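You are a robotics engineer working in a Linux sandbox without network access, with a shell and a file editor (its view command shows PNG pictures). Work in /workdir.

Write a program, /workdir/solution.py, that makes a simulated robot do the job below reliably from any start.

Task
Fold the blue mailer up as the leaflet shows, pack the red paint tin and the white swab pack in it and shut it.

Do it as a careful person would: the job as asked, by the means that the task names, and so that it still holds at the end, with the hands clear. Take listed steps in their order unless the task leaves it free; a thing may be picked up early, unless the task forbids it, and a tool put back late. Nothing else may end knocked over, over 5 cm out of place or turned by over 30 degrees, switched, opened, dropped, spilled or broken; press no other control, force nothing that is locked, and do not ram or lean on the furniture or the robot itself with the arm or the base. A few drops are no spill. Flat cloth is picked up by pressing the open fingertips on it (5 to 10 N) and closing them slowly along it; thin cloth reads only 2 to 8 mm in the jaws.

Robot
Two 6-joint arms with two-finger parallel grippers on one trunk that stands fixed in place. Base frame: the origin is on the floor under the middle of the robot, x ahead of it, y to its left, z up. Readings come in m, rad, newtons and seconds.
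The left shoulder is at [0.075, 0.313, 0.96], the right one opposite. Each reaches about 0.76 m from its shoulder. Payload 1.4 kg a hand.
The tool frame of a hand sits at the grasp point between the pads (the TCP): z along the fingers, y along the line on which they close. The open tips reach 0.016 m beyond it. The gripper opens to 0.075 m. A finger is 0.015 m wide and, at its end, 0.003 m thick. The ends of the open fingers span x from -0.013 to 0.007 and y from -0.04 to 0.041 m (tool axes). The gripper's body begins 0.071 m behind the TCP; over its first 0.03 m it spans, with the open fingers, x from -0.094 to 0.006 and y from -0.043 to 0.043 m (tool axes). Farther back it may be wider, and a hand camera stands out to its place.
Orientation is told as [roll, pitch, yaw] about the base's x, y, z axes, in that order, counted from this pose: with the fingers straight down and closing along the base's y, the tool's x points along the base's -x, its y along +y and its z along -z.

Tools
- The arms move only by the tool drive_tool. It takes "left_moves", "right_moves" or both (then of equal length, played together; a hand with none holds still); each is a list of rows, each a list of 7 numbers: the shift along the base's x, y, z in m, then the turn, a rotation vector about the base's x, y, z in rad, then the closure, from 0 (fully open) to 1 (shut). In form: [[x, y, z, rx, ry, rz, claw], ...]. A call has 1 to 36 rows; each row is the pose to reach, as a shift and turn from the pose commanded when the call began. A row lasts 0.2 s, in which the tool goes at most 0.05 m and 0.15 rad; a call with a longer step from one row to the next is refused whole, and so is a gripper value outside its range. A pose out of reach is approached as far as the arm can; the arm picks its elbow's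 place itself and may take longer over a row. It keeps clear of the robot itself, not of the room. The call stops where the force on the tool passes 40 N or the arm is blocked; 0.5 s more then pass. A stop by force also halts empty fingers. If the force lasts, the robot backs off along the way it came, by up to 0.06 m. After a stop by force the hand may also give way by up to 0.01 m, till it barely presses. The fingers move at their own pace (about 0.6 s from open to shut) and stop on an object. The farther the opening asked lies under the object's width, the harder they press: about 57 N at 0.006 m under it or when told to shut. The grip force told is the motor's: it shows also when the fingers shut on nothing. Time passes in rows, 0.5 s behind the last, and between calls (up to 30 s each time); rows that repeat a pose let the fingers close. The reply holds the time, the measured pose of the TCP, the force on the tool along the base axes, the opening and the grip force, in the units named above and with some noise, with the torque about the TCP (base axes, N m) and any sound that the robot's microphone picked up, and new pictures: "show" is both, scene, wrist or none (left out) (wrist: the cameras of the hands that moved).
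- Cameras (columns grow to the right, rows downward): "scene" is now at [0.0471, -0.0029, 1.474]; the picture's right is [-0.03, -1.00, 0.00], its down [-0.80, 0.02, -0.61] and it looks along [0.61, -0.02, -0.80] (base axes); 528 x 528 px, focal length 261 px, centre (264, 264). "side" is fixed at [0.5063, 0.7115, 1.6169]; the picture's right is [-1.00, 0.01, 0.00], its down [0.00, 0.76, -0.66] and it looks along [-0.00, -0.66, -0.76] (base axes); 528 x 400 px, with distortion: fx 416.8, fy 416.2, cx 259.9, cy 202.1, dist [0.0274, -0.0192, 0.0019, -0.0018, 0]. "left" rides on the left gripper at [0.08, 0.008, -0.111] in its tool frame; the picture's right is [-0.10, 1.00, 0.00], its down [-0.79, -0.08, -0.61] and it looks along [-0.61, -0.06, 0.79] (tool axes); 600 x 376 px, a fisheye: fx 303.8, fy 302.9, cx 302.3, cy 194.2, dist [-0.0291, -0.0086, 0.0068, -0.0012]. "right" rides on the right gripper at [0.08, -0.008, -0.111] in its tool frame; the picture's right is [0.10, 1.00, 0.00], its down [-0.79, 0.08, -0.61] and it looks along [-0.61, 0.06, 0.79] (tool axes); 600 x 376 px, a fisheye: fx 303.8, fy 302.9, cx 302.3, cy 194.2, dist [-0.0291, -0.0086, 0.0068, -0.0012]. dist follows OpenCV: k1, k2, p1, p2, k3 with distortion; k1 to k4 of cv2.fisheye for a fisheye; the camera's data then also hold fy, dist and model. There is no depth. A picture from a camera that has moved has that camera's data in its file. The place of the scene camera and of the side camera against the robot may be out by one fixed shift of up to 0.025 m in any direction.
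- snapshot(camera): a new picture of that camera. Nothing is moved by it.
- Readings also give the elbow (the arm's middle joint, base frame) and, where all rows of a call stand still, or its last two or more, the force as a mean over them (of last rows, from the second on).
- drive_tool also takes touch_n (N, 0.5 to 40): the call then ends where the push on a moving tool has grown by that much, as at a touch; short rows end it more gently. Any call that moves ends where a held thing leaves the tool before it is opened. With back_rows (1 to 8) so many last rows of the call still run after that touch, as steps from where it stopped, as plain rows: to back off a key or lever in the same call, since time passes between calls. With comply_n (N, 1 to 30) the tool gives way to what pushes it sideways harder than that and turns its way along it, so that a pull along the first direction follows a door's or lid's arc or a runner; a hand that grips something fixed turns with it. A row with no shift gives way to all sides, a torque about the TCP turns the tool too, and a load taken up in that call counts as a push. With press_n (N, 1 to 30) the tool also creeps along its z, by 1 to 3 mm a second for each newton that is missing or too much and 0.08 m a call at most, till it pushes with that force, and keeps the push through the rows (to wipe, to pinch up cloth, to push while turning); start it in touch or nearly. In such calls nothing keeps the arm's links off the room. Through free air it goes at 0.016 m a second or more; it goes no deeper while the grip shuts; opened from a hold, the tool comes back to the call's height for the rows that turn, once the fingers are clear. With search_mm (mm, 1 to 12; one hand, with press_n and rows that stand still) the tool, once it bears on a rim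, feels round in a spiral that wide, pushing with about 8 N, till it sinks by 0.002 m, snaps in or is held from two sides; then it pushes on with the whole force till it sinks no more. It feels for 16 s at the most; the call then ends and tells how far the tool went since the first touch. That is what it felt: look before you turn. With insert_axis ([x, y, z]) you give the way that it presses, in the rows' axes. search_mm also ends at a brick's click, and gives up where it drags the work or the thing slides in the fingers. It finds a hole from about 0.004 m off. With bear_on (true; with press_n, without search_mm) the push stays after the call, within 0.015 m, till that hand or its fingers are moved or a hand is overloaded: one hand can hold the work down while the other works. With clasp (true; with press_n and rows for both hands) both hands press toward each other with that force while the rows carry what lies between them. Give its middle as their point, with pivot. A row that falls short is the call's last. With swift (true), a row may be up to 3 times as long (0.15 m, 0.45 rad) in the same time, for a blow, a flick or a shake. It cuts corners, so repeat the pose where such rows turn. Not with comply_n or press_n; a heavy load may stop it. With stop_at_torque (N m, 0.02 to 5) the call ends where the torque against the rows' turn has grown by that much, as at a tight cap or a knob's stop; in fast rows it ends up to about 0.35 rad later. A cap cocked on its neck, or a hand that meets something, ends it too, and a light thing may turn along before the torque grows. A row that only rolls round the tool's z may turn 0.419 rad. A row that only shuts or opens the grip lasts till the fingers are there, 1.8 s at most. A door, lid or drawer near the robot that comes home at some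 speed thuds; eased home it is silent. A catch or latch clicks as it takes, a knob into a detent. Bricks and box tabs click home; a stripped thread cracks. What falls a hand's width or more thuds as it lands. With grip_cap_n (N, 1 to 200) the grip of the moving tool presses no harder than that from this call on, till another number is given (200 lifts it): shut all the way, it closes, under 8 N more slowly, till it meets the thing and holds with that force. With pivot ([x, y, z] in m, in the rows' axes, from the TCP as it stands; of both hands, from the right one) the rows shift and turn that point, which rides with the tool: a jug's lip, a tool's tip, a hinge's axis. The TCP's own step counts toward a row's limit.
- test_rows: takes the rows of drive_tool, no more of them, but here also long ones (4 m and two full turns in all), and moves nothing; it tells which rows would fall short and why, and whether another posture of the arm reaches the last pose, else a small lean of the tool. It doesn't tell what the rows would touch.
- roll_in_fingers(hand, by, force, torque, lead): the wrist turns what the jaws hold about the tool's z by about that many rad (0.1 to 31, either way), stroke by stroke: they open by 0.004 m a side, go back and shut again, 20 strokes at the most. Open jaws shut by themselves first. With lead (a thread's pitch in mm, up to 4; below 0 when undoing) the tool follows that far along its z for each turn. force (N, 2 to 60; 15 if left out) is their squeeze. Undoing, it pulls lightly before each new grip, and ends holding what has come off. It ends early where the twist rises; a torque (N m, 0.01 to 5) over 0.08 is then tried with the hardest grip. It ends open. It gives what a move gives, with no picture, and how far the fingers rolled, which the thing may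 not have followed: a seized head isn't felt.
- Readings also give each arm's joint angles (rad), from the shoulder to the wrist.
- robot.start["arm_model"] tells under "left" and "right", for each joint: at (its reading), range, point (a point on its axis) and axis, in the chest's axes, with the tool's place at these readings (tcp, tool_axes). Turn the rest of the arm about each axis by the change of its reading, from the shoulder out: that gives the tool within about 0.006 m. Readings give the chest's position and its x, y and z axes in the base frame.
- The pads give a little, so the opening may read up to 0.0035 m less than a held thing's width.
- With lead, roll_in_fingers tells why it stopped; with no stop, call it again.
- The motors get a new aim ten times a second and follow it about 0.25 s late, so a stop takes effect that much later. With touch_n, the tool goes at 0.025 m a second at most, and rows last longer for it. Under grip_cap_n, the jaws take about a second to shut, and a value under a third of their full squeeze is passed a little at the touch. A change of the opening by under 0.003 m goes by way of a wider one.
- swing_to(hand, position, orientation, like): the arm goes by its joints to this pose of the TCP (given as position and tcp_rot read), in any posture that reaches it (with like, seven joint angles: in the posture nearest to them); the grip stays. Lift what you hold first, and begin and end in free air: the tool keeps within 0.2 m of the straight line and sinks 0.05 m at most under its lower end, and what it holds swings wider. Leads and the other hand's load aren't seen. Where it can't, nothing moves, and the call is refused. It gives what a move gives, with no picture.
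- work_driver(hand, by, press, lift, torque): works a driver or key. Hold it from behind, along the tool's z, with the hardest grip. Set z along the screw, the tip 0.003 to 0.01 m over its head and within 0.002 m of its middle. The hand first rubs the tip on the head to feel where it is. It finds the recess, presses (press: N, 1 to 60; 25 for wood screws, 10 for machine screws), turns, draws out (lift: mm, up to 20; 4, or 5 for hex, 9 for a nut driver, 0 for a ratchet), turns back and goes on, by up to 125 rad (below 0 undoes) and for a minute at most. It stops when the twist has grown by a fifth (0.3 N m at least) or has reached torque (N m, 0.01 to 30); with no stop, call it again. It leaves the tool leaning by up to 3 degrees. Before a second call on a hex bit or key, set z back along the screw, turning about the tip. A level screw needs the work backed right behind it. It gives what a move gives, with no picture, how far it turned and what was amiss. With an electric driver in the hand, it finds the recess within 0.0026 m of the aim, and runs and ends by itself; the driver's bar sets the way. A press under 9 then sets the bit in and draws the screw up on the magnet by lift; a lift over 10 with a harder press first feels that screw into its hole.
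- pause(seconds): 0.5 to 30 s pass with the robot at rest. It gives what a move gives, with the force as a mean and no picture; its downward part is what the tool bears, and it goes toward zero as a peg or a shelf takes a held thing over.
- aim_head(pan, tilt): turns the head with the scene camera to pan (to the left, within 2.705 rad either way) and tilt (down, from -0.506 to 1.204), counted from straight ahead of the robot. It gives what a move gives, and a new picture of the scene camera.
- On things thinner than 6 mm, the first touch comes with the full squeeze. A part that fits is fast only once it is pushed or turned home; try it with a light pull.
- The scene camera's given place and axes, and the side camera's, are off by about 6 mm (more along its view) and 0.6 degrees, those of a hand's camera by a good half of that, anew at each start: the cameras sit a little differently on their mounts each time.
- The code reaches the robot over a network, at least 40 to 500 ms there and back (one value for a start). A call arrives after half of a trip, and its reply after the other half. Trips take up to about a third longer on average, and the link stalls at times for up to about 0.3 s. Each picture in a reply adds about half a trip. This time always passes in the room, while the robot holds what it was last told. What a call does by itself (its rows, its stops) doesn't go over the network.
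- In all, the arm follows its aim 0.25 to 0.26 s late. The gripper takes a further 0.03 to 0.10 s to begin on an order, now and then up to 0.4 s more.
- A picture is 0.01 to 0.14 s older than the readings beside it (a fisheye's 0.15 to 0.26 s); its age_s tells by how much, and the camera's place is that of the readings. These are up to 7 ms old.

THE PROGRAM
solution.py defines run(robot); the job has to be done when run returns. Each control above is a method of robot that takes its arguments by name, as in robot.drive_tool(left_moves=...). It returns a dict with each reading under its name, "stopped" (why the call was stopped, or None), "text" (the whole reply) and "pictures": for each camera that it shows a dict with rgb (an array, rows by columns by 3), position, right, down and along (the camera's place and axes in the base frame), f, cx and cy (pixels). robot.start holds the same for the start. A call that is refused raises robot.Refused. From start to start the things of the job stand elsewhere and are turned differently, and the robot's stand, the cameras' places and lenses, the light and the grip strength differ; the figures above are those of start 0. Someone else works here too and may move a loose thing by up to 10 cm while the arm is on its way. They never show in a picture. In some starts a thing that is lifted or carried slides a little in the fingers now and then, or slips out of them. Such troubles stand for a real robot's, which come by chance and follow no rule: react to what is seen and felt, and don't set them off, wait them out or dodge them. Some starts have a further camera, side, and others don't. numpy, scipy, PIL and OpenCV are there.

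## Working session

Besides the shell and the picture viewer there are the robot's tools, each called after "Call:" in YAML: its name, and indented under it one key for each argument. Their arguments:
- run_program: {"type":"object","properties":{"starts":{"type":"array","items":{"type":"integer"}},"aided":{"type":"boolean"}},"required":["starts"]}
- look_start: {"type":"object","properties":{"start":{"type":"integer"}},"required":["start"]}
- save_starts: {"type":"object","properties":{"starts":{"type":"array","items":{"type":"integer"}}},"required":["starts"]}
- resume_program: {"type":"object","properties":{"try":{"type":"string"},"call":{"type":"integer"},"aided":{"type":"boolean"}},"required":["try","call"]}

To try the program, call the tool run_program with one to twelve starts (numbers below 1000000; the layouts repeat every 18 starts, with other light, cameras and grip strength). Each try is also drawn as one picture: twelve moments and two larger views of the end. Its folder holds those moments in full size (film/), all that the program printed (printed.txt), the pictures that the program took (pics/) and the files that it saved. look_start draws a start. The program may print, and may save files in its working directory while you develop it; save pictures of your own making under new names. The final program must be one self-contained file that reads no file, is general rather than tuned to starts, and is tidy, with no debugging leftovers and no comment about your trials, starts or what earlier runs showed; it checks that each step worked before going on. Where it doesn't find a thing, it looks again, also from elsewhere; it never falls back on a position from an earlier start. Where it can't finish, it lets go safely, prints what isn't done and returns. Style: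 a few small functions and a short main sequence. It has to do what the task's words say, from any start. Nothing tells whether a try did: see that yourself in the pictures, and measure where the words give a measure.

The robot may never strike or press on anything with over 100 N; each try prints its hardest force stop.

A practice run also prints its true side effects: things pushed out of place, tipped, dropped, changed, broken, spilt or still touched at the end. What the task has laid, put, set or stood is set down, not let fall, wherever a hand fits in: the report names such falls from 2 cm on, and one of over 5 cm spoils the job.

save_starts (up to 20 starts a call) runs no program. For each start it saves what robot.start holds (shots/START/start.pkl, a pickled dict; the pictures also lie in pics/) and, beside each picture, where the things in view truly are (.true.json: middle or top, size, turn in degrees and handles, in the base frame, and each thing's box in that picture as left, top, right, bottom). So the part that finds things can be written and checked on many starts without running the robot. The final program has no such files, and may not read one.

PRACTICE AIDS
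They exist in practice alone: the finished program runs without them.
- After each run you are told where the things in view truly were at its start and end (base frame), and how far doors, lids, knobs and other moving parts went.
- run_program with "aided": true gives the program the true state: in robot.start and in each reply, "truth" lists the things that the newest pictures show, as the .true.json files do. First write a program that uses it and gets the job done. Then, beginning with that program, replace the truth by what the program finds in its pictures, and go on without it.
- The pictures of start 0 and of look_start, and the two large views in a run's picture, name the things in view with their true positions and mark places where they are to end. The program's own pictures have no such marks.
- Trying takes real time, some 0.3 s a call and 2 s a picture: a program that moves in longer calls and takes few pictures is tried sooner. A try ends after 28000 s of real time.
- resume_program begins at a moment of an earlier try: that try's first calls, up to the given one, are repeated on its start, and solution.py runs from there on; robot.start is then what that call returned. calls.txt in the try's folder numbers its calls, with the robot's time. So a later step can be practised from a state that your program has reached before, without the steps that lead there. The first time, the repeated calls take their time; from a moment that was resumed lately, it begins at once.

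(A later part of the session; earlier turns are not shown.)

View /workdir/pics/a.png

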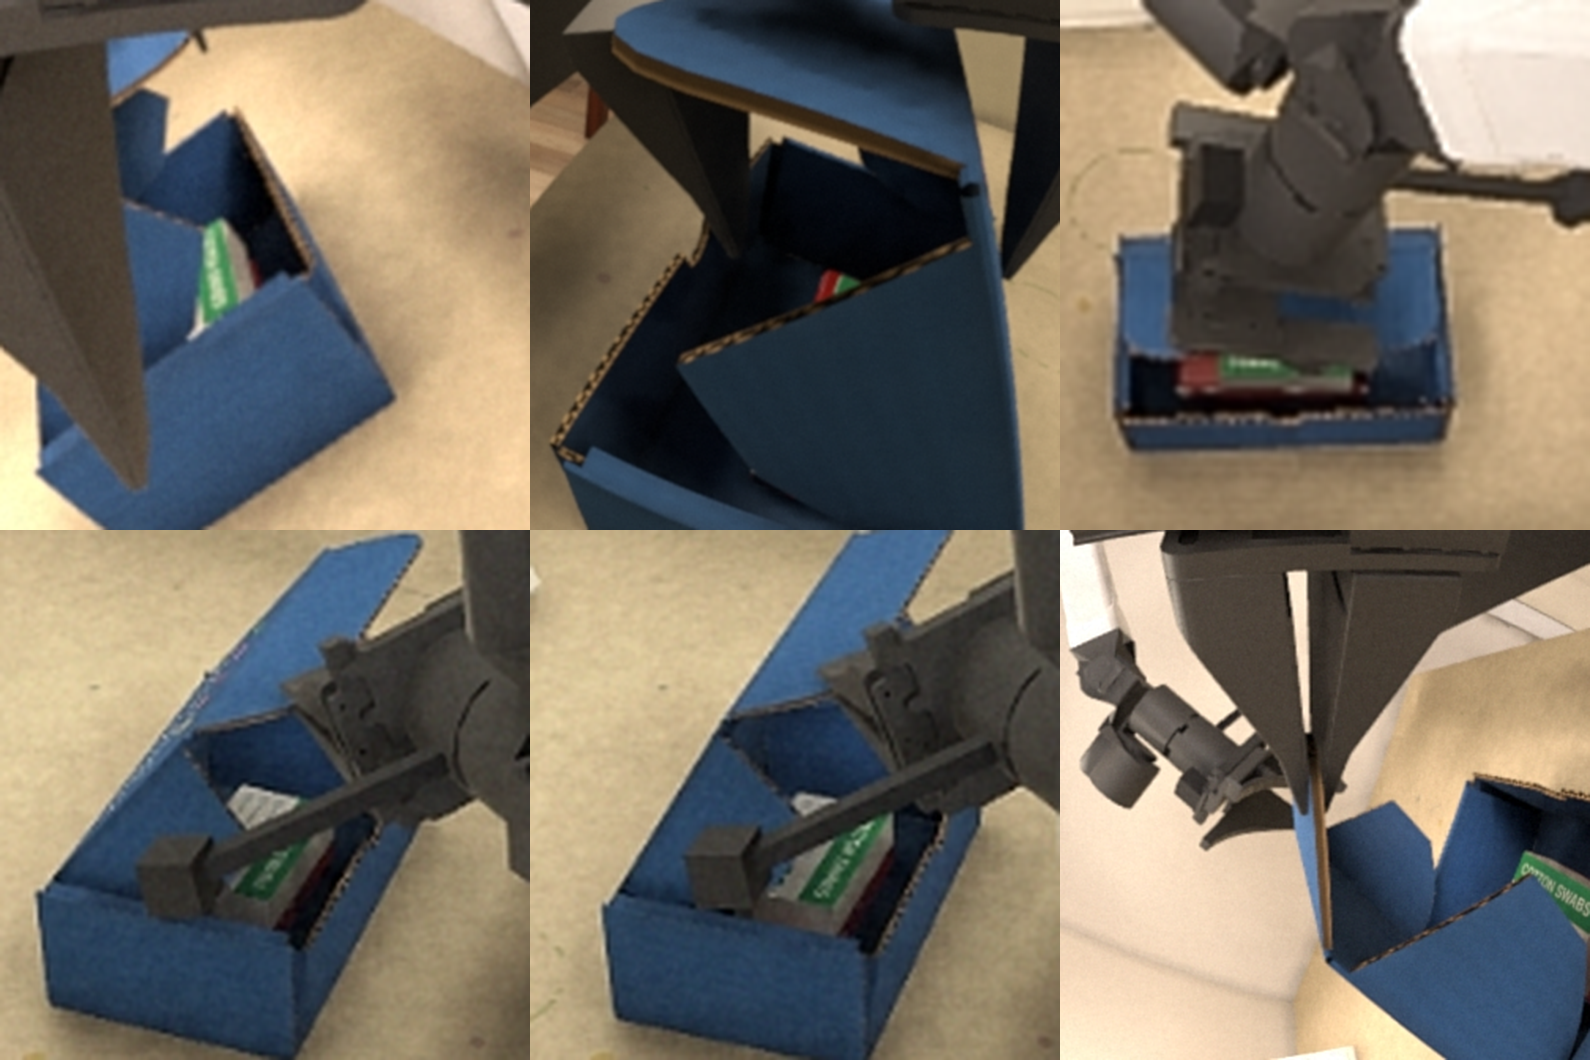

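```bash
cd /workdir; cat dev/steps.py
```

```text
# ---------------------------------------------------------------- the job

def mirrored(way):
    """A right-hand path point for the left hand."""
    flip, swap = np.diag([-1.0, 1, 1]), np.diag([1.0, -1, 1])
    key = tuple(np.round(np.abs(way.place), 3)); HINT['m', key] = {k.replace('right', 'left'): v for k, v in HINT.get(key, {}).items()}
    return Way(flip @ way.place, flip @ way.hand @ swap, way.gap, flip @ way.force, swap @ way.at)


def sided(name, path):
    return path if name == 'right' else [mirrored(way) for way in path]


def both(path):
    return {name: sided(name, path) for name in HANDS}


def outer_tip(gap):
    """Inner front corner of the right hand's right fingertip."""
    return 5, -gap / 2, 16


def calibrate(worker):
    """Look at the flat blank with both hand cameras from several postures."""
    views = {name: [] for name in HANDS}
    for i, (place, hand) in enumerate((((130, 60, 150), tool(40, 20, -10)), ((120, 40, 90), tool(70, 0, -45)),
                                       ((150, 130, 70), tool(30, 45, 0)), ((130, 90, 70), tool(0, 15, 0)))):
        worker.move(**both([Way(place, hand, OPEN)]), hold=1)
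        worker.look(*HANDS, rough=i < 2)
        for picture in worker.pictures:
            views[picture.name].append(picture)
    for pictures in views.values():
        worker.belief.fit_mount(pictures)
    worker.recalibrate()


def arc(crease, radius, angle):
    """Point at this distance from an upward-folding crease at u = crease, and the way out along the panel."""
    out = np.array([np.cos(np.radians(angle)), 0, np.sin(np.radians(angle))])
    return np.array([crease, 0, 1.5]) + radius * out, out


def on(panel, u, v, angles):
    """Where a point on the outer face of the blank lies with the creases at these angles, and the way inward."""
    rot, shift = panel_frames(angles)[panel]
    return rot @ [u, v, -1.5] + shift, rot[:, 2]


def sprung(peak):
    """Angle to which a crease springs back."""
    return 0.585 * (peak - 10)


def rest_height(hand, gap=0):
    """Height of the middle of the fingertips when their lowest corner is at zero."""
    return -min(hand[2] @ [x, y * (gap / 2 + 3), 0] for x in (-9, 6) for y in (-1, 1))


def reach(worker, name, u, v):
    """Level distance of a point of the mailer's frame from the foot of an arm."""
    origin, frame = worker.belief.frame()
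    return np.linalg.norm((origin + frame @ [u, v, 0] - worker.arms[name].points[0])[:2])


def clamp(worker, u, v, force):
    """Set one finger of each open hand on the table beside two opposite edges and clamp the blank between them."""
    land, press = {}, {}
    for name, s in SIDE.items():
        pitch = np.clip((reach(worker, name, s * (u - 37), v) - 400) / 4, -12, 36)
        way = Way((u + 8, v, 0), tool(0, pitch, -7), 46, at=(5 if pitch > 0 else -8, -23, 16))
        land[name] = sided(name, [way.moved(0, 0, 35), way.moved(0, 0, 5), way.moved(0, 0, -2), way.but(force=(0, 0, -3))])
        press[name] = sided(name, [way.moved(-6, 0, 0, force=(-force, 0, -3))])
    worker.move(speed=(30, 15, 4), **land)
    worker.move(speed=3, hold=1, **press)
    span = worker.tip('right', press['right'][0].at)[0] - worker.tip('left', press['left'][0].at)[0]
    worker.p('SPAN', span - 2 * u)
    return {name: path[0] for name, path in press.items()} if span > 2 * u - 16 else None


def let_go(worker, out=15, up=110):
    paths = {}
    for name, s in SIDE.items():
        way = worker.here(name)
        way = way.but(place=worker.tip(name, way.at), force=np.zeros(3))
        paths[name] = [way.moved(s * out, 0, w) for w in (3, up)]
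    worker.move(speed=(10, 30), **paths)


def slide(worker, goal):
    """Clamp the flat blank by a pair of ears and slide it to (x, y), square to the robot."""
    belief, index = worker.belief, Belief.POSE[[0, 1, 3]]
    for _ in range(4):
        *now, yaw = belief.mean[index]
        shift = turn(-yaw * UP) @ [*np.subtract(goal, now), 0]
        if np.linalg.norm(shift) < 15 and abs(yaw + 90) < 4:
            return
        far = max(reach(worker, name, s * 111, 80) for name, s in SIDE.items()) > 550
        held = clamp(worker, 148, -75 if far else 80, 7)
        if held:
            paths = {name: [] for name in HANDS}
            for share in np.linspace(0, 1, 6):
                part = turn(share * (-90 - yaw) * UP)
                for name, way in held.items():
                    paths[name].append(way.but(place=part @ way.place + share * shift, hand=part @ way.hand,
                                               force=part @ (way.force * [1, 1, 0.4])))
            worker.move(speed=10, hold=1, **paths)
            worker.snap('left', 'right')
            belief.mean[index] = *goal, -90
        let_go(worker)
        belief.loosen(8 + 0.1 * np.linalg.norm(shift), 3 + 0.1 * abs(yaw + 90))
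        worker.look(*HANDS, 'scene', rough=True)
    raise Trouble('the mailer does not slide into place')


def squeeze_wing(worker, enough=29):
    held = clamp(worker, 142, 197, 11)
    way = held['right']
    floor, angle = worker.tip('right', way.at)[2], 0
    for drive in np.arange(2.5, 5.1, 0.25):
        edge, out = arc(87, 55, angle + 12)[0], arc(87, 55, angle + 6)[1]
        force = -(11 if angle < 20 else 9.5) * out + drive * np.array([-out[2], 0, out[0]])
        worker.move(speed=4, right=[way.but(place=edge + [2, 197, floor - 1.5], force=force)], left=[held['left'].but(force=(-force[0], 0, -3))])
        angle = np.degrees(np.arcsin(np.clip((worker.tip('right', way.at)[2] - floor) / 55, 0, 1)))
        worker.p('NOW', angle); worker.snap('scene')
        if angle > enough:
            break
    let_go(worker, 30, 60)
    worker.belief.expect('right wing', sprung(angle), 8)


def lid_path(angles):
    """Path on which the shut right hand, behind the lid, carries it and the back wall forward."""
    path = []
    for angle in angles:
        u, along, off, yaw, pitch, tilt = (np.interp(angle, (0, 20, 50, 80, 100, 115, 130, 160), row) for row in (
            (64, 64, 64, 62, 58, 40, 20, 10), (190, 188, 178, 170, 165, 150, 140, 135), (17, 16, 13, 9, 7, 6, 5, 4),
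            (0, 0, 0, 0, 5, 20, 40, 50), (20, 14, 10, 2, -10, -12, -12, -10), (-55, -66, -66, -58, -44, -38, -28, -25)))
        place, inward = on('lid', u, along, {'back': angle})
        path.append(hint(Way(place - off * inward, tool(yaw, pitch, tilt), 0, 2.0 * inward + [-1, 0, 0]), back=angle))
    return path


def press(place, hand, force, gap=0):
    """Path that sets the fingertips on the card at (u, v) and bears down."""
    way = Way((*place, 3 + rest_height(hand, gap)), hand, gap)
    return [way.moved(0, 0, 50), way.moved(0, 0, 5), way.moved(0, 0, -1), way.but(force=(0, 0, -force))]


def unpress(worker, name, up=50):
    way = worker.here(name).but(force=np.zeros(3))
    return [way, way.moved(0, 0, up)]


def unloaded(path):
    return [way.but(force=np.zeros(3)) for way in path]


def finger_points(gap):
    """Points on the two fingers, in the tool's frame."""
    depths = [-55, -37, -12, 16]
    return np.array([(x, s * (gap / 2 + y), z) for z in range(16, -55, -2) for s in (-1, 1)
                     for x in np.linspace(np.interp(z, depths, [-94, -55, -30, -9]), 6, 7)
                     for y in (0, np.interp(z, depths, [27, 17, 8, 3]))])


def against(panel, u, v, angles, hand, push=0, face=1):
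    """Path point at which the shut fingers, their tips at (u, v), lie against a panel's outer face (inner: -1)."""
    rot = panel_frames(angles)[panel][0]
    place, inward = on(panel, u, v, angles)
    points = (finger_points(0) - TIP) @ hand.T @ rot + [u, v, 0]
    outline = np.array(PANELS[panel][3], np.float32)
    depth = max(face * w for a, b, w in points if cv2.pointPolygonTest(outline, (a, b), False) >= 0)
    return hint(Way(place + (1.5 - face * (1.5 + depth)) * inward, hand, 0, face * push * inward), **angles)


def blend(angle, knots, *rows):
    return [np.interp(angle, knots, row) for row in rows]


ASIDE = Way((205, 0, 110), tool(75, 20, -15))
AWAY = Way((270, 20, 125), tool(50, 20, -10), OPEN)


def topple_path():
    """Path on which the shut left hand lays the upright lid back on the table, so that the base rears up."""
    path = []
    for slope in (86, 70, 55, 40, 25, 10, 0):
        pitch, tilt = blend(slope, (0, 86), (25, 45), (25, 45))
        back = max(65, slope)
        path.append(against('lid', -45, 228, {'back': back, 'base': back - slope}, tool(-90, pitch, tilt), face=-1))
    return [path[0].moved(-40, -40, 0)] + path + [path[-1].but(force=(0, 0, -4))]


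def grasp_front(base, front, gap=0, depth=22, press=0):
    """The right hand astride the front wall."""
    angles = {'base': base, 'front': front}
    place, inward = on('front', 62, depth - 123, angles)
    return hint(Way(place + 1.5 * inward, turn([90 - base - front, 0, 0]) @ tool(90, 0, -35), gap, (0, 0, -press)), **angles)


def ear_path(wall, slope, angles):
    """Path on which the shut right hand swings an ear in; the wall stands at this slope."""
    path, sign = [], 1 if wall == 'back' else -1
    for angle in angles:
        if wall == 'front':
            yaw, pitch, tilt = blend(angle, (0, 90, 150), (90, 80, 80), (12, 8, -5), (-38, -43, -43))
        else:
            yaw, pitch, tilt = blend(angle, (0, 30, 60, 90), (40, 40, 40, 60), (10, 20, 30, 30), (-50, -50, -38, -26))
        path.append(against(f'right {wall} ear', 132, sign * 80, {wall: slope, f'right {wall} ear': angle}, tool(yaw, pitch, tilt), 2))
    return path


def side_way(outer, top, tilt, push, v=-20, gap=0, along=212):
    way = against('right inner', along, v, {'right outer': outer, 'right top': top},
                  tool(0, np.interp(outer, (30, 80), (0, 22)), tilt), push)
    return way.but(gap=gap, at=(0, gap / 2, 16))


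def die(u, w, gap, tilt, force=(0, 0, 0)):
    """The open right hand over its side wall, the inner fingertip at (u, w)."""
    return Way((u, -5, w), tool(0, 22, tilt), gap, force, (0, gap / 2, 16))


def nudge(slope, wing=0):
    """The shut right hand behind the lid's wing, with the back wall at this slope."""
    return against('right wing', 110, 170, {'back': slope, 'right wing': wing}, tool(0, 10, -45), 0.5)


OTHER = {'left': 'right', 'right': 'left'}


def go(worker, name, path, **options):
    """One hand follows a path that is written for the right hand."""
    worker.move(**{name: sided(name, path)}, **options)


def take_hold(worker, name):
    """Pinch the front wall from above; then the other hand, if it holds the wall, lets go."""
    above = grasp_front(0, 90, 30, -25)
    paths = {name: sided(name, [above.moved(40, 0, 30), above, grasp_front(0, 88, 30)])}
    if worker.holder:
        paths[worker.holder] = [holding(worker, front=88, force=(0, 0, 0))]
    worker.move(speed=(30, 20, 12), **paths)
    go(worker, name, [grasp_front(0, 88)], hold=2)
    if worker.holder:
        release_front(worker)


def fold_ear(worker, name, wall):
    slope = worker.belief.angles()[wall]
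    if wall == 'back':
        path = ear_path(wall, min(slope, 73), range(0, 166, 15))
        entry = [path[0].moved(70, 10, 50), path[0].moved(40, 18, 5), path[0].moved(0, 18, 0)]
        leave = [path[4].moved(70, -10, 30)]
    else:
        path = ear_path(wall, slope, range(0, 151, 15))
        entry, leave = [path[0].moved(20, -15, 60), path[0].moved(0, -10, 0)], []
    go(worker, name, unloaded(entry) + path, speed=(30, 15, 15, 10))
    worker.snap(name, 'scene')
    go(worker, name, unloaded(path[-2:3:-1] + leave + [ASIDE]), speed=15, hold=1)
    worker.belief.expect(f'{name} {wall} ear', 90, 10)


UNDER = Way((212, -42, 8), tool(0, 10, -55))
RAISE = [(30, -55, 212), (45, -50, 208), (60, -45, 205), (75, -38, 205), (88, -32, 205)]


def raise_path():
    return [side_way(angle, 0, tilt, 1.5, along=along) for angle, tilt, along in RAISE]


def roll_side(worker, name):
    """With a fingertip under the side wall: stand it up, roll its inner half over and stroke the tabs home."""
    work(worker, name, raise_path()[:-1] + [side_way(88, 0, -30, 1.5, -10, 66)], speed=12)
    track(worker)
    worker.snap('scene')
    for part in (((10, 212), (25, 212), (40, 210), (55, 204)), ((70, 197), (85, 193), (100, 192))):
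        work(worker, name, [side_way(91, top, top / 7 - 29, 4, 0, 66, along) for top, along in part], speed=6)
        track(worker)
    work(worker, name, [die(58, 56, 56, -10, (0, 0, -3)), die(62, 46, 44, -3, (2, 0, -2))], speed=6)
    worker.snap(name, 'scene')
    return lock_side(worker, name)


def lock_side(worker, name):
    """Squeeze the rolled side wall flat, then stroke its inner half down until both tabs click."""
    work(worker, name, [die(68, 32, 34, 0, (2, 0, -1)), die(76, 28, 26, 0, (1, 0, 0)), die(83, 27, 18, 0)], speed=6)
    clicks = 0
    for squeeze in (10, 13, 16):
        work(worker, name, [die(94.5, 29, 0, 0)], hold=3, grip_cap_n=45)
        clicks += worker.reply['text'].count('click')
        worker.snap(name)
        work(worker, name, [die(94.5, 29, 0, 0)] * 2 + [die(94.5, 14, 0, 0, (0, 0, -squeeze / 2))], speed=4, hold=1, grip_cap_n=squeeze)
        clicks += worker.reply['text'].count('click')
        worker.snap(name)
        work(worker, name, [die(94.5, 22, 0, 0), die(85, 24, 18, 0)], speed=4, hold=2)
        if clicks >= 2:
            break
    work(worker, name, [die(80, 30, 30, 0), die(80, 90, 30, 0), ASIDE], speed=(8, 20, 30), hold=1, grip_cap_n=200)
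    return clicks >= 2


def open_wing(worker, name):
    path = [against('right wing', 132, 190, {'back': 83, 'right wing': angle}, tool(60, 30, -35), face=-1) for angle in (45, 20, -15)]
    go(worker, name, [path[0].moved(60, -40, 0), path[0].moved(0, -15, 0), *path, path[0], path[0].moved(60, -40, 0)], speed=(30, 20, 10))


def raise_back_wall(worker):
    """With a fingertip under the raised wing and then under the lid, bend the back wall well past upright."""
    first = Way((150, 190, 3), tool(0, 20, -55), at=(6, -3, 16))
    worker.move(speed=(30, 10, 4), left=press((-25, -10), tool(-90, 10, 5), 20),
                right=[first.moved(6, 0, 40), first.moved(2, 0, 7), first])
    worker.move(speed=6, right=[first.moved(-40, 0, 0), first.moved(-78, 0, 1, force=(-2, 0, 1))])
    worker.move(speed=12, right=lid_path(range(20, 101, 10)))
    worker.snap('scene')
    worker.move(speed=15, right=unloaded(lid_path(range(90, 30, -10))))
    worker.belief.expect('back', 52, 10)
    worker.move(speed=(30, 30, 30, 10, 4), left=unpress(worker, 'left') + press((-152, 20), tool(0, 0, 38), 22))
    worker.move(speed=12, right=lid_path(range(50, 141, 10)))
    worker.snap('scene')
    path = unloaded(lid_path(range(130, 60, -10)))
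    worker.move(speed=15, right=path)
    worker.move(right=[path[-1].moved(120, 10, 20), ASIDE], left=unpress(worker, 'left') + sided('left', [ASIDE]), hold=1)
    worker.belief.expect('back', 80, 8)
    worker.belief.loosen(5, 2)


def raise_front_wall(worker, name):
    """The other hand lays the lid back so that the base rears up; this one takes the front wall and stands it up."""
< truncated lines 333-374 >
...es it."""
    rot, shift = panel_frames(worker.belief.angles())['front']
    hand = worker.belief.frame()[1].T @ worker.arms[name].pose()[1]
    worker.holder, worker.pinch = name, Way((worker.tip(name) - shift) @ rot, rot.T @ hand)


def holding(worker, base=0, front=86, force=(0, 0, -7)):
    """Path point at which the holding hand keeps the base and the front wall at these angles."""
    rot, shift = panel_frames({'base': base, 'front': front})['front']
    return Way(rot @ worker.pinch.place + shift, rot @ worker.pinch.hand, 0, force)


def track(worker):
    """The mailer has gone along with the hand that holds it."""
    belief, pinch, (place, hand) = worker.belief, worker.pinch, worker.arms[worker.holder].pose()
    wall = hand @ pinch.hand.T
    across = wall[:, 0] @ belief.frame()[1]
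    belief.mean[Belief.POSE[3]] += np.degrees(np.arctan2(across[1], across[0]))
    origin, frame = belief.frame()
    foot = np.array([pinch.place[0], -59, 0])
    belief.mean[Belief.POSE[:2]] += (place + hand @ TIP + wall @ (foot - pinch.place) - origin - frame @ foot)[:2]
    belief.loosen(1.5, 1)
    worker.p('TRACK', belief.mean[Belief.POSE])


def carry(worker, x=350, y=0):
    """Slide the held mailer to (x, y), square to the robot."""
    belief, index = worker.belief, Belief.POSE[[0, 1, 3]]
    belief.mean[index] = x, y, -90
    worker.move(speed=12, **{worker.holder: [holding(worker, force=(0, 0, 0))] * 2 + [holding(worker)]})
    track(worker)


def work(worker, name, path, **options):
    """The same, while the other hand holds the front wall against the push."""
    path = sided(name, path)
    braced = [holding(worker, force=-way.force * [0.7, 0.7, 0] - 7 * UP) for way in path]
    worker.move(**{name: path, worker.holder: braced}, **options)


def get_under_side(worker, name):
    """The holding hand tips the mailer back, so that a fingertip can slip under the side wall."""
    free = (0, 0, 0)
    go(worker, name, [UNDER.moved(45, -10, 40)])
    worker.move(speed=(12, 20, 12), **{worker.holder: [holding(worker, 20, 78, free)],
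                                       name: sided(name, [UNDER.moved(45, -10, 30), UNDER.moved(35, -5, 0), UNDER])})
    worker.move(speed=8, **{worker.holder: [holding(worker, force=free)] * 3 + [holding(worker)],
                            name: sided(name, [side_way(20, 0, -55, 2, v=-30)])})
    track(worker)


def fold_wing(worker, name, stiff):
    """One finger swings a wing of the lid round; with the other behind the lid, the hand then pinches it nearly flat.
    The lid gives way forward until the wing's crease does."""
    angles, path = worker.belief.angles(), []
    hand = tool(90, -2, -60)
    for angle in (0, 15, 30, 45, 60, 80, 100, 115, 130, 145, 158, 170):
        slopes = (103, 107, 104, 97, 90) if stiff else (90, 93, 94, 93, 90)
        slope, radius = blend(angle, (0, 15, 30, 60, 100, 140), (angles['back'] + angles['lid'], *slopes), (45, 46, 46, 45, 45, 46))
        place, inward = on('right wing', 87 + radius, 196, {'back': 88, 'lid': slope - 88, 'right wing': angle})
        gap = min(66, 3 + 46 * np.sin(np.radians(angle)) + max(0, 135 - angle) / 2 + 60 * (angle < 90))
        path.append(hint(Way(place - 1.5 * inward, hand, gap, 2.5 * inward * (0 < angle < 150), (0, gap / 2 + 1.5, 16)), right_wing=angle, lid=slope - 88))
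    first = path[0].moved(0, 15, 0)
    wide = path[-1].moved(0, -54, 0, gap=OPEN, at=(0, OPEN / 2 + 1.5, 16))
    go(worker, name, [first.moved(50, -30, 5), first.moved(30, 0, 0), first])
    for part in (path[:3], path[3:5], path[5:8]):
        work(worker, name, part, speed=10)
        worker.snap(name)
    work(worker, name, path[8:], speed=8, hold=1)
    worker.snap(name, 'scene')
    go(worker, name, [wide, wide.moved(80, 0, 15), ASIDE.moved(0, 0, 30)], speed=(12, 25, 30), hold=1)
    worker.belief.expect(name + ' wing', 90, 8)
    worker.belief.expect('back', 88, 2)
    worker.belief.expect('lid', 3, 6)


def grasp_tuck(slope, lid, tuck, gap=0, out=0, push=0, drag=0):
    """The right hand astride the side edge of the tuck flap; `press` bears down on the lid's edge."""
    angles = {'back': slope, 'lid': lid, 'tuck': tuck}
    place, inward = on('tuck', 55 + out * 0.77, 278 + out * 0.64, angles)
    hand = turn([slope + lid + tuck - 90, 0, 0]) @ tool(90, 0, -TT)
    edge = on('tuck', 55 + out * 0.77, 239 + out * 0.64, angles)[0]
    force = panel_frames(angles)['lid'][0] @ [0, -drag, push]
    return hint(Way(edge + 1.5 * inward, hand, gap, force, TIP + (edge - place) @ hand), lid=lid, tuck=tuck)

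TT = globals().get('TT', 50)

def fold_tuck(worker, name, peak=112):
    """Pinch the tuck flap and bend it over; then, with the other hand out of the way, bend the lid forward by it."""
    slope = worker.belief.angles()['back']
    lid = worker.belief.angles()['lid']
    go(worker, name, [grasp_tuck(slope, lid, 0, 60, 45).moved(70, -20, -40)] + [grasp_tuck(slope, lid, 0, 60, out) for out in (45, 0)], speed=(30, 25, 12))
    go(worker, name, [grasp_tuck(slope, lid, 0)], hold=2)
    if worker.arms[name].width < 1.5:
        raise Trouble('the tuck flap is not in the fingers')
    work(worker, name, [grasp_tuck(slope, -angle * 0.29, angle) for angle in np.linspace(15, peak, 7)], speed=10, hold=1)
    worker.snap(name, 'scene')
    work(worker, name, [grasp_tuck(slope, lid, tuck) for lid, tuck in ((-22, 90), (-10, 70), (0, 62))], speed=12)
    release_front(worker)
    crease_lid(worker, name)


def crease_lid(worker, name):
    go(worker, name, [grasp_tuck(90, lid, min(58, 68 - lid), push=push, drag=6)
                      for lid, push in ((0, 0), (12, 1), (24, 2.5), (34, 3), (44, 2.5))], speed=10, hold=1)
    worker.snap('side')
    go(worker, name, [grasp_tuck(90, lid, 72 - lid, drag=drag) for lid, drag in ((36, 4), (26, 4), (16, 4), (16, 0))], speed=10, hold=1)
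    worker.snap('side')
    clear = grasp_tuck(90, 16, 54, 24, 55)
    go(worker, name, [grasp_tuck(90, 16, 54, 24), clear, clear.moved(70, 0, 0), ASIDE], speed=(8, 15, 30), hold=1)
    worker.belief.expect('lid', 17, 8)
    worker.belief.expect('tuck', 54, 8)


def on_lid(lid, along, pitch, push=0, drag=0):
    """The open right hand over the lid's front edge, its rear fingertip on the lid."""
    place, inward = on('lid', 8, along, {'back': 87, 'lid': lid + 3})
    force = push * inward + drag * cross([1, 0, 0], inward)
    return hint(Way(place, tool(90, pitch, -20), OPEN, force, (0, -OPEN / 2, 16)), lid=lid)


def cap(lid, tuck, pitch, gap=None, down=0):
    """The open right hand over the lid's front edge: one fingertip on the tuck flap, the other on the lid."""
    angles, hand = {'back': 87, 'lid': lid + 3, 'tuck': tuck}, tool(90, pitch, -20)
    front, (edge, inward) = on('tuck', 8, 279, angles)[0], on('lid', 8, 239, angles)
    gap = gap or min(OPEN, (edge - front) @ inward / min(-hand[:, 1] @ inward, -1e-3))
    return hint(Way(front - down * UP, hand, gap, at=(0, gap / 2, 16)), lid=lid, tuck=tuck)


def lid_angle(worker, name):
    """How far the lid leans forward, going by the fingertip that lies on it."""
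    _, v, w = worker.tip(name, worker.arms[name].at)
    return np.degrees(np.arctan2(60 - v, w - 67))


def shut_lid(worker, name):
    """Press the lid forward by its tuck flap, squeeze the flap in behind the front wall and push the lid home."""
    angles = worker.belief.angles()
    first = on_lid(angles['back'] + angles['lid'] - 93, 222, 0)
    go(worker, name, [first.moved(120, 0, 70), first.moved(0, 5, 60), first], speed=(30, 25, 12))
    go(worker, name, [on_lid(24, 220, 0, 1, 1), on_lid(35, 220, 0, 3, 2)], speed=10)
    for push in (6, 7.5, 9, 10.5, 12):
        go(worker, name, [on_lid(48, 220, 0, push, 3)], speed=10, hold=1)
        worker.snap('left')
        if lid_angle(worker, name) > 49:
            break
    go(worker, name, [on_lid(62, 220, 0, 3), on_lid(72, 220, 0, 2)], speed=10, hold=1)
    worker.snap('left')
    go(worker, name, [on_lid(60, 220, 0), on_lid(51, 220, 0)], speed=10, hold=1)
    worker.belief.expect('back', 86, 3)
    worker.belief.expect('lid', 56, 4)
    worker.belief.loosen(6, 3)
    worker.look(*HANDS, 'scene', rough=True)
    tuck_in(worker, name)


def tuck_in(worker, name):
    go(worker, name, [cap(53, 68, 8, OPEN)], speed=6)
    worker.snap('left', 'right')
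    for part in ([cap(53, 85, 14), cap(54, 100, 18), cap(55, 114, 20)], [cap(61, 113, 22), cap(67, 110, 24)]):
        go(worker, name, part, speed=5)
        worker.snap('left', 'right')
    path = [on_lid(lid, 204, pitch, push) for lid, pitch, push in ((68, 15, 1), (75, 12, 2), (82, 8, 2), (90, 5, 2))]
    go(worker, name, path[:2], speed=5)
    worker.snap('left', 'right')
    go(worker, name, path[2:] + [path[-1].but(force=(0, 0, -5))], speed=5, hold=2)
    worker.snap('left', 'right')
    go(worker, name, unloaded([path[-1], path[-1].moved(0, 0, 140), ASIDE.moved(0, 0, 80)]), speed=(5, 15, 30), hold=1)
    worker.belief.expect('lid', 88, 8)
    worker.belief.expect('tuck', 90, 3)


def release_front(worker):
    name, above = worker.holder, grasp_front(0, 90, 30, -25)
    if worker.arms[name].force.any():
        worker.move(**{name: [holding(worker, force=(0, 0, 0))]}, hold=1)
    worker.move(**{name: [worker.here(name).but(gap=30)]}, hold=1)
    go(worker, name, [above, above.moved(50, 0, 40), ASIDE], speed=(12, 25, 30), hold=1)
    worker.holder = None


def reachable(worker, name, way):
    """Whether a hand gets to a path point, with its camera clear of the robot's trunk."""
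    (origin, frame), arm = worker.belief.frame(), worker.arms[name]
    place, hand = origin + frame @ (way.place - way.hand @ way.at), frame @ way.hand
    nearest = min((place + hand @ [100, y, z])[0] for y in (-26, 26) for z in (-100, -140))
    return nearest > 180 and arm.inverse(place, hand, arm.goal)[1] < 3


def item_grasp(spot, height, lean=0, tilt=0, along=0, gap=OPEN):
    """The hand astride an item at spot (u, v, direction), `along` from its middle toward the hand's camera."""
    spin = turn((spot[2] - 90) * UP)
    hand = spin @ tool(0, lean, tilt)
    return Way([*spot[:2], height + 3.5 + rest_height(hand, 62)] + spin @ [0, -along, 0], hand, gap)


def hover(way):
    return way.moved(*(35 * UP - 35 * way.hand[:, 2]))


def plan_grasp(worker, name, item, spot):
    """The most upright grasp within reach: the item's spot as the hand will take it, the lean, the tilt and `along`."""
    choices = [(flip + skew, lean, tilt, along, abs(lean - 22) / 10 + abs(tilt) / 4 + abs(skew) / 7 + along / 20)
               for flip in (0, 180) for skew in (0, -15, 15) for lean in (-20, -10, 0, 12, 22, 31, 40, 48)
               for tilt in (0, -10, 10) for along in (0, ITEMS[item][0] / 5)]
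    for swing, *grip, _ in sorted(choices, key=lambda choice: choice[-1]):
        way = item_grasp(np.add(spot, [0, 0, swing]), 0, *grip)
        if reachable(worker, name, way) and reachable(worker, name, hover(way)):
            return way, grip
    raise Trouble(f'the {item} lies out of reach')


def lookout(name, u=250, v=70):
    return sided(name, [Way((u, v, 120), tool(20, 15, 0), OPEN)])


def locate(worker, item, name):
    """Where an item lies on the desk; if the head camera does not show it, look again from elsewhere."""
    for view in (None, (250, 70), (190, 20), (300, 150)):
        if view:
            worker.move(**{name: lookout(name, *view)}, hold=1)
        for camera in ('scene', *[name] * bool(view)):
            spot = find_item(worker.belief, worker.picture(camera), item)
            if spot:
                return spot
    raise Trouble(f'the {item} is not to be seen')


def pick(worker, name, item):
    """Take an item from the desk, checking from close above that it still lies where it was seen.
    Returns how the hand holds it."""
    spot = None
    for _ in range(6):
        if not spot:
            spot = locate(worker, item, name)
            worker.move(**{name: lookout(name)})
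        way, grip = plan_grasp(worker, name, item, spot)
        worker.move(**{name: [hover(way)]}, hold=1)
        guess, spot = spot, find_item(worker.belief, worker.picture(name), item)
        worker.p('ITEM', item, np.array(guess), np.array(spot or 0.0), grip)
        if not spot or np.hypot(*np.subtract(spot, guess)[:2]) > 25 or abs((spot[2] - guess[2] + 90) % 180 - 90) > 20:
            continue
        way, grip = plan_grasp(worker, name, item, spot)
        worker.move(speed=(20, 10), **{name: [way.moved(0, 0, 30), way]})
        worker.move(**{name: [way.but(gap=0)]}, hold=4, grip_cap_n=25)
        worker.move(speed=10, **{name: [way.moved(0, 0, 18, gap=0)]})
        if holds(worker, name, item):
            return grip
        worker.move(speed=10, **{name: [way.but(gap=worker.arms[name].gap), way, way, hover(way)]}, grip_cap_n=200)
        spot = None
    raise Trouble(f'the {item} cannot be picked up')


def holds(worker, name, item):
    return abs(worker.arms[name].width - ITEMS[item][1]) < 7


def put(worker, name, item, way, route):
    """Carry the item along a route, set it down and draw the hand up. Returns whether it was still held."""
    worker.move(speed=20, **{name: [point.but(gap=0) for point in route]}, hold=1)
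    if holds(worker, name, item):
        worker.move(speed=(10, 4), **{name: [way.moved(0, 0, w, gap=0) for w in (6, -2)]}, hold=1)
    if worker.dry: o, f = worker.belief.frame(); SPOTS[item] = (o + f @ way.place, np.degrees(np.arctan2(*(f @ way.hand[:, 0])[1::-1])))
    held, here = holds(worker, name, item), worker.here(name).but(gap=ITEMS[item][1] + 10)
    worker.move(**{name: [here]}, hold=2, grip_cap_n=200)
    worker.move(speed=(12, 25), **{name: [here.moved(0, 0, 25), here.but(place=[*here.place[:2], 110])]})
    return held


def park(worker, name, item):
    """Lay an item beside the mailer, where no hand passes low and it is easy to reach."""
    lean, _, along = pick(worker, name, item)
    way = item_grasp((SIDE[name] * 315, 125, 90), 0, lean, 0, along)
    return put(worker, name, item, way, [way.moved(0, 0, 20)])


def pack(worker, name, item, height):
    """Lay an item lengthwise in the mailer, at this height."""
    for _ in range(4):
        lean, _, along = pick(worker, name, item)
        if not 0 <= lean < 35:
            way = item_grasp((SIDE[name] * 260, 60, 90), 0, lean, 0, along)
            put(worker, name, item, way, [way.moved(0, 0, 20)])
            continue
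        way = item_grasp((0, 2, 90 + 90 * SIDE[name]), height, lean, 0, along)
        beside = item_grasp((SIDE[name] * 215, -5, 90 + 80 * SIDE[name]), 0, lean, 0, along)
        held = put(worker, name, item, way, [beside.moved(0, 0, 20), beside.moved(0, 0, 82), way.moved(0, 0, 82 - height)])
        worker.snap(name, 'scene')
        go(worker, name, [ASIDE, AWAY], hold=1)
        if held:
            return
    raise Trouble(f'the {item} is not in the mailer')
```

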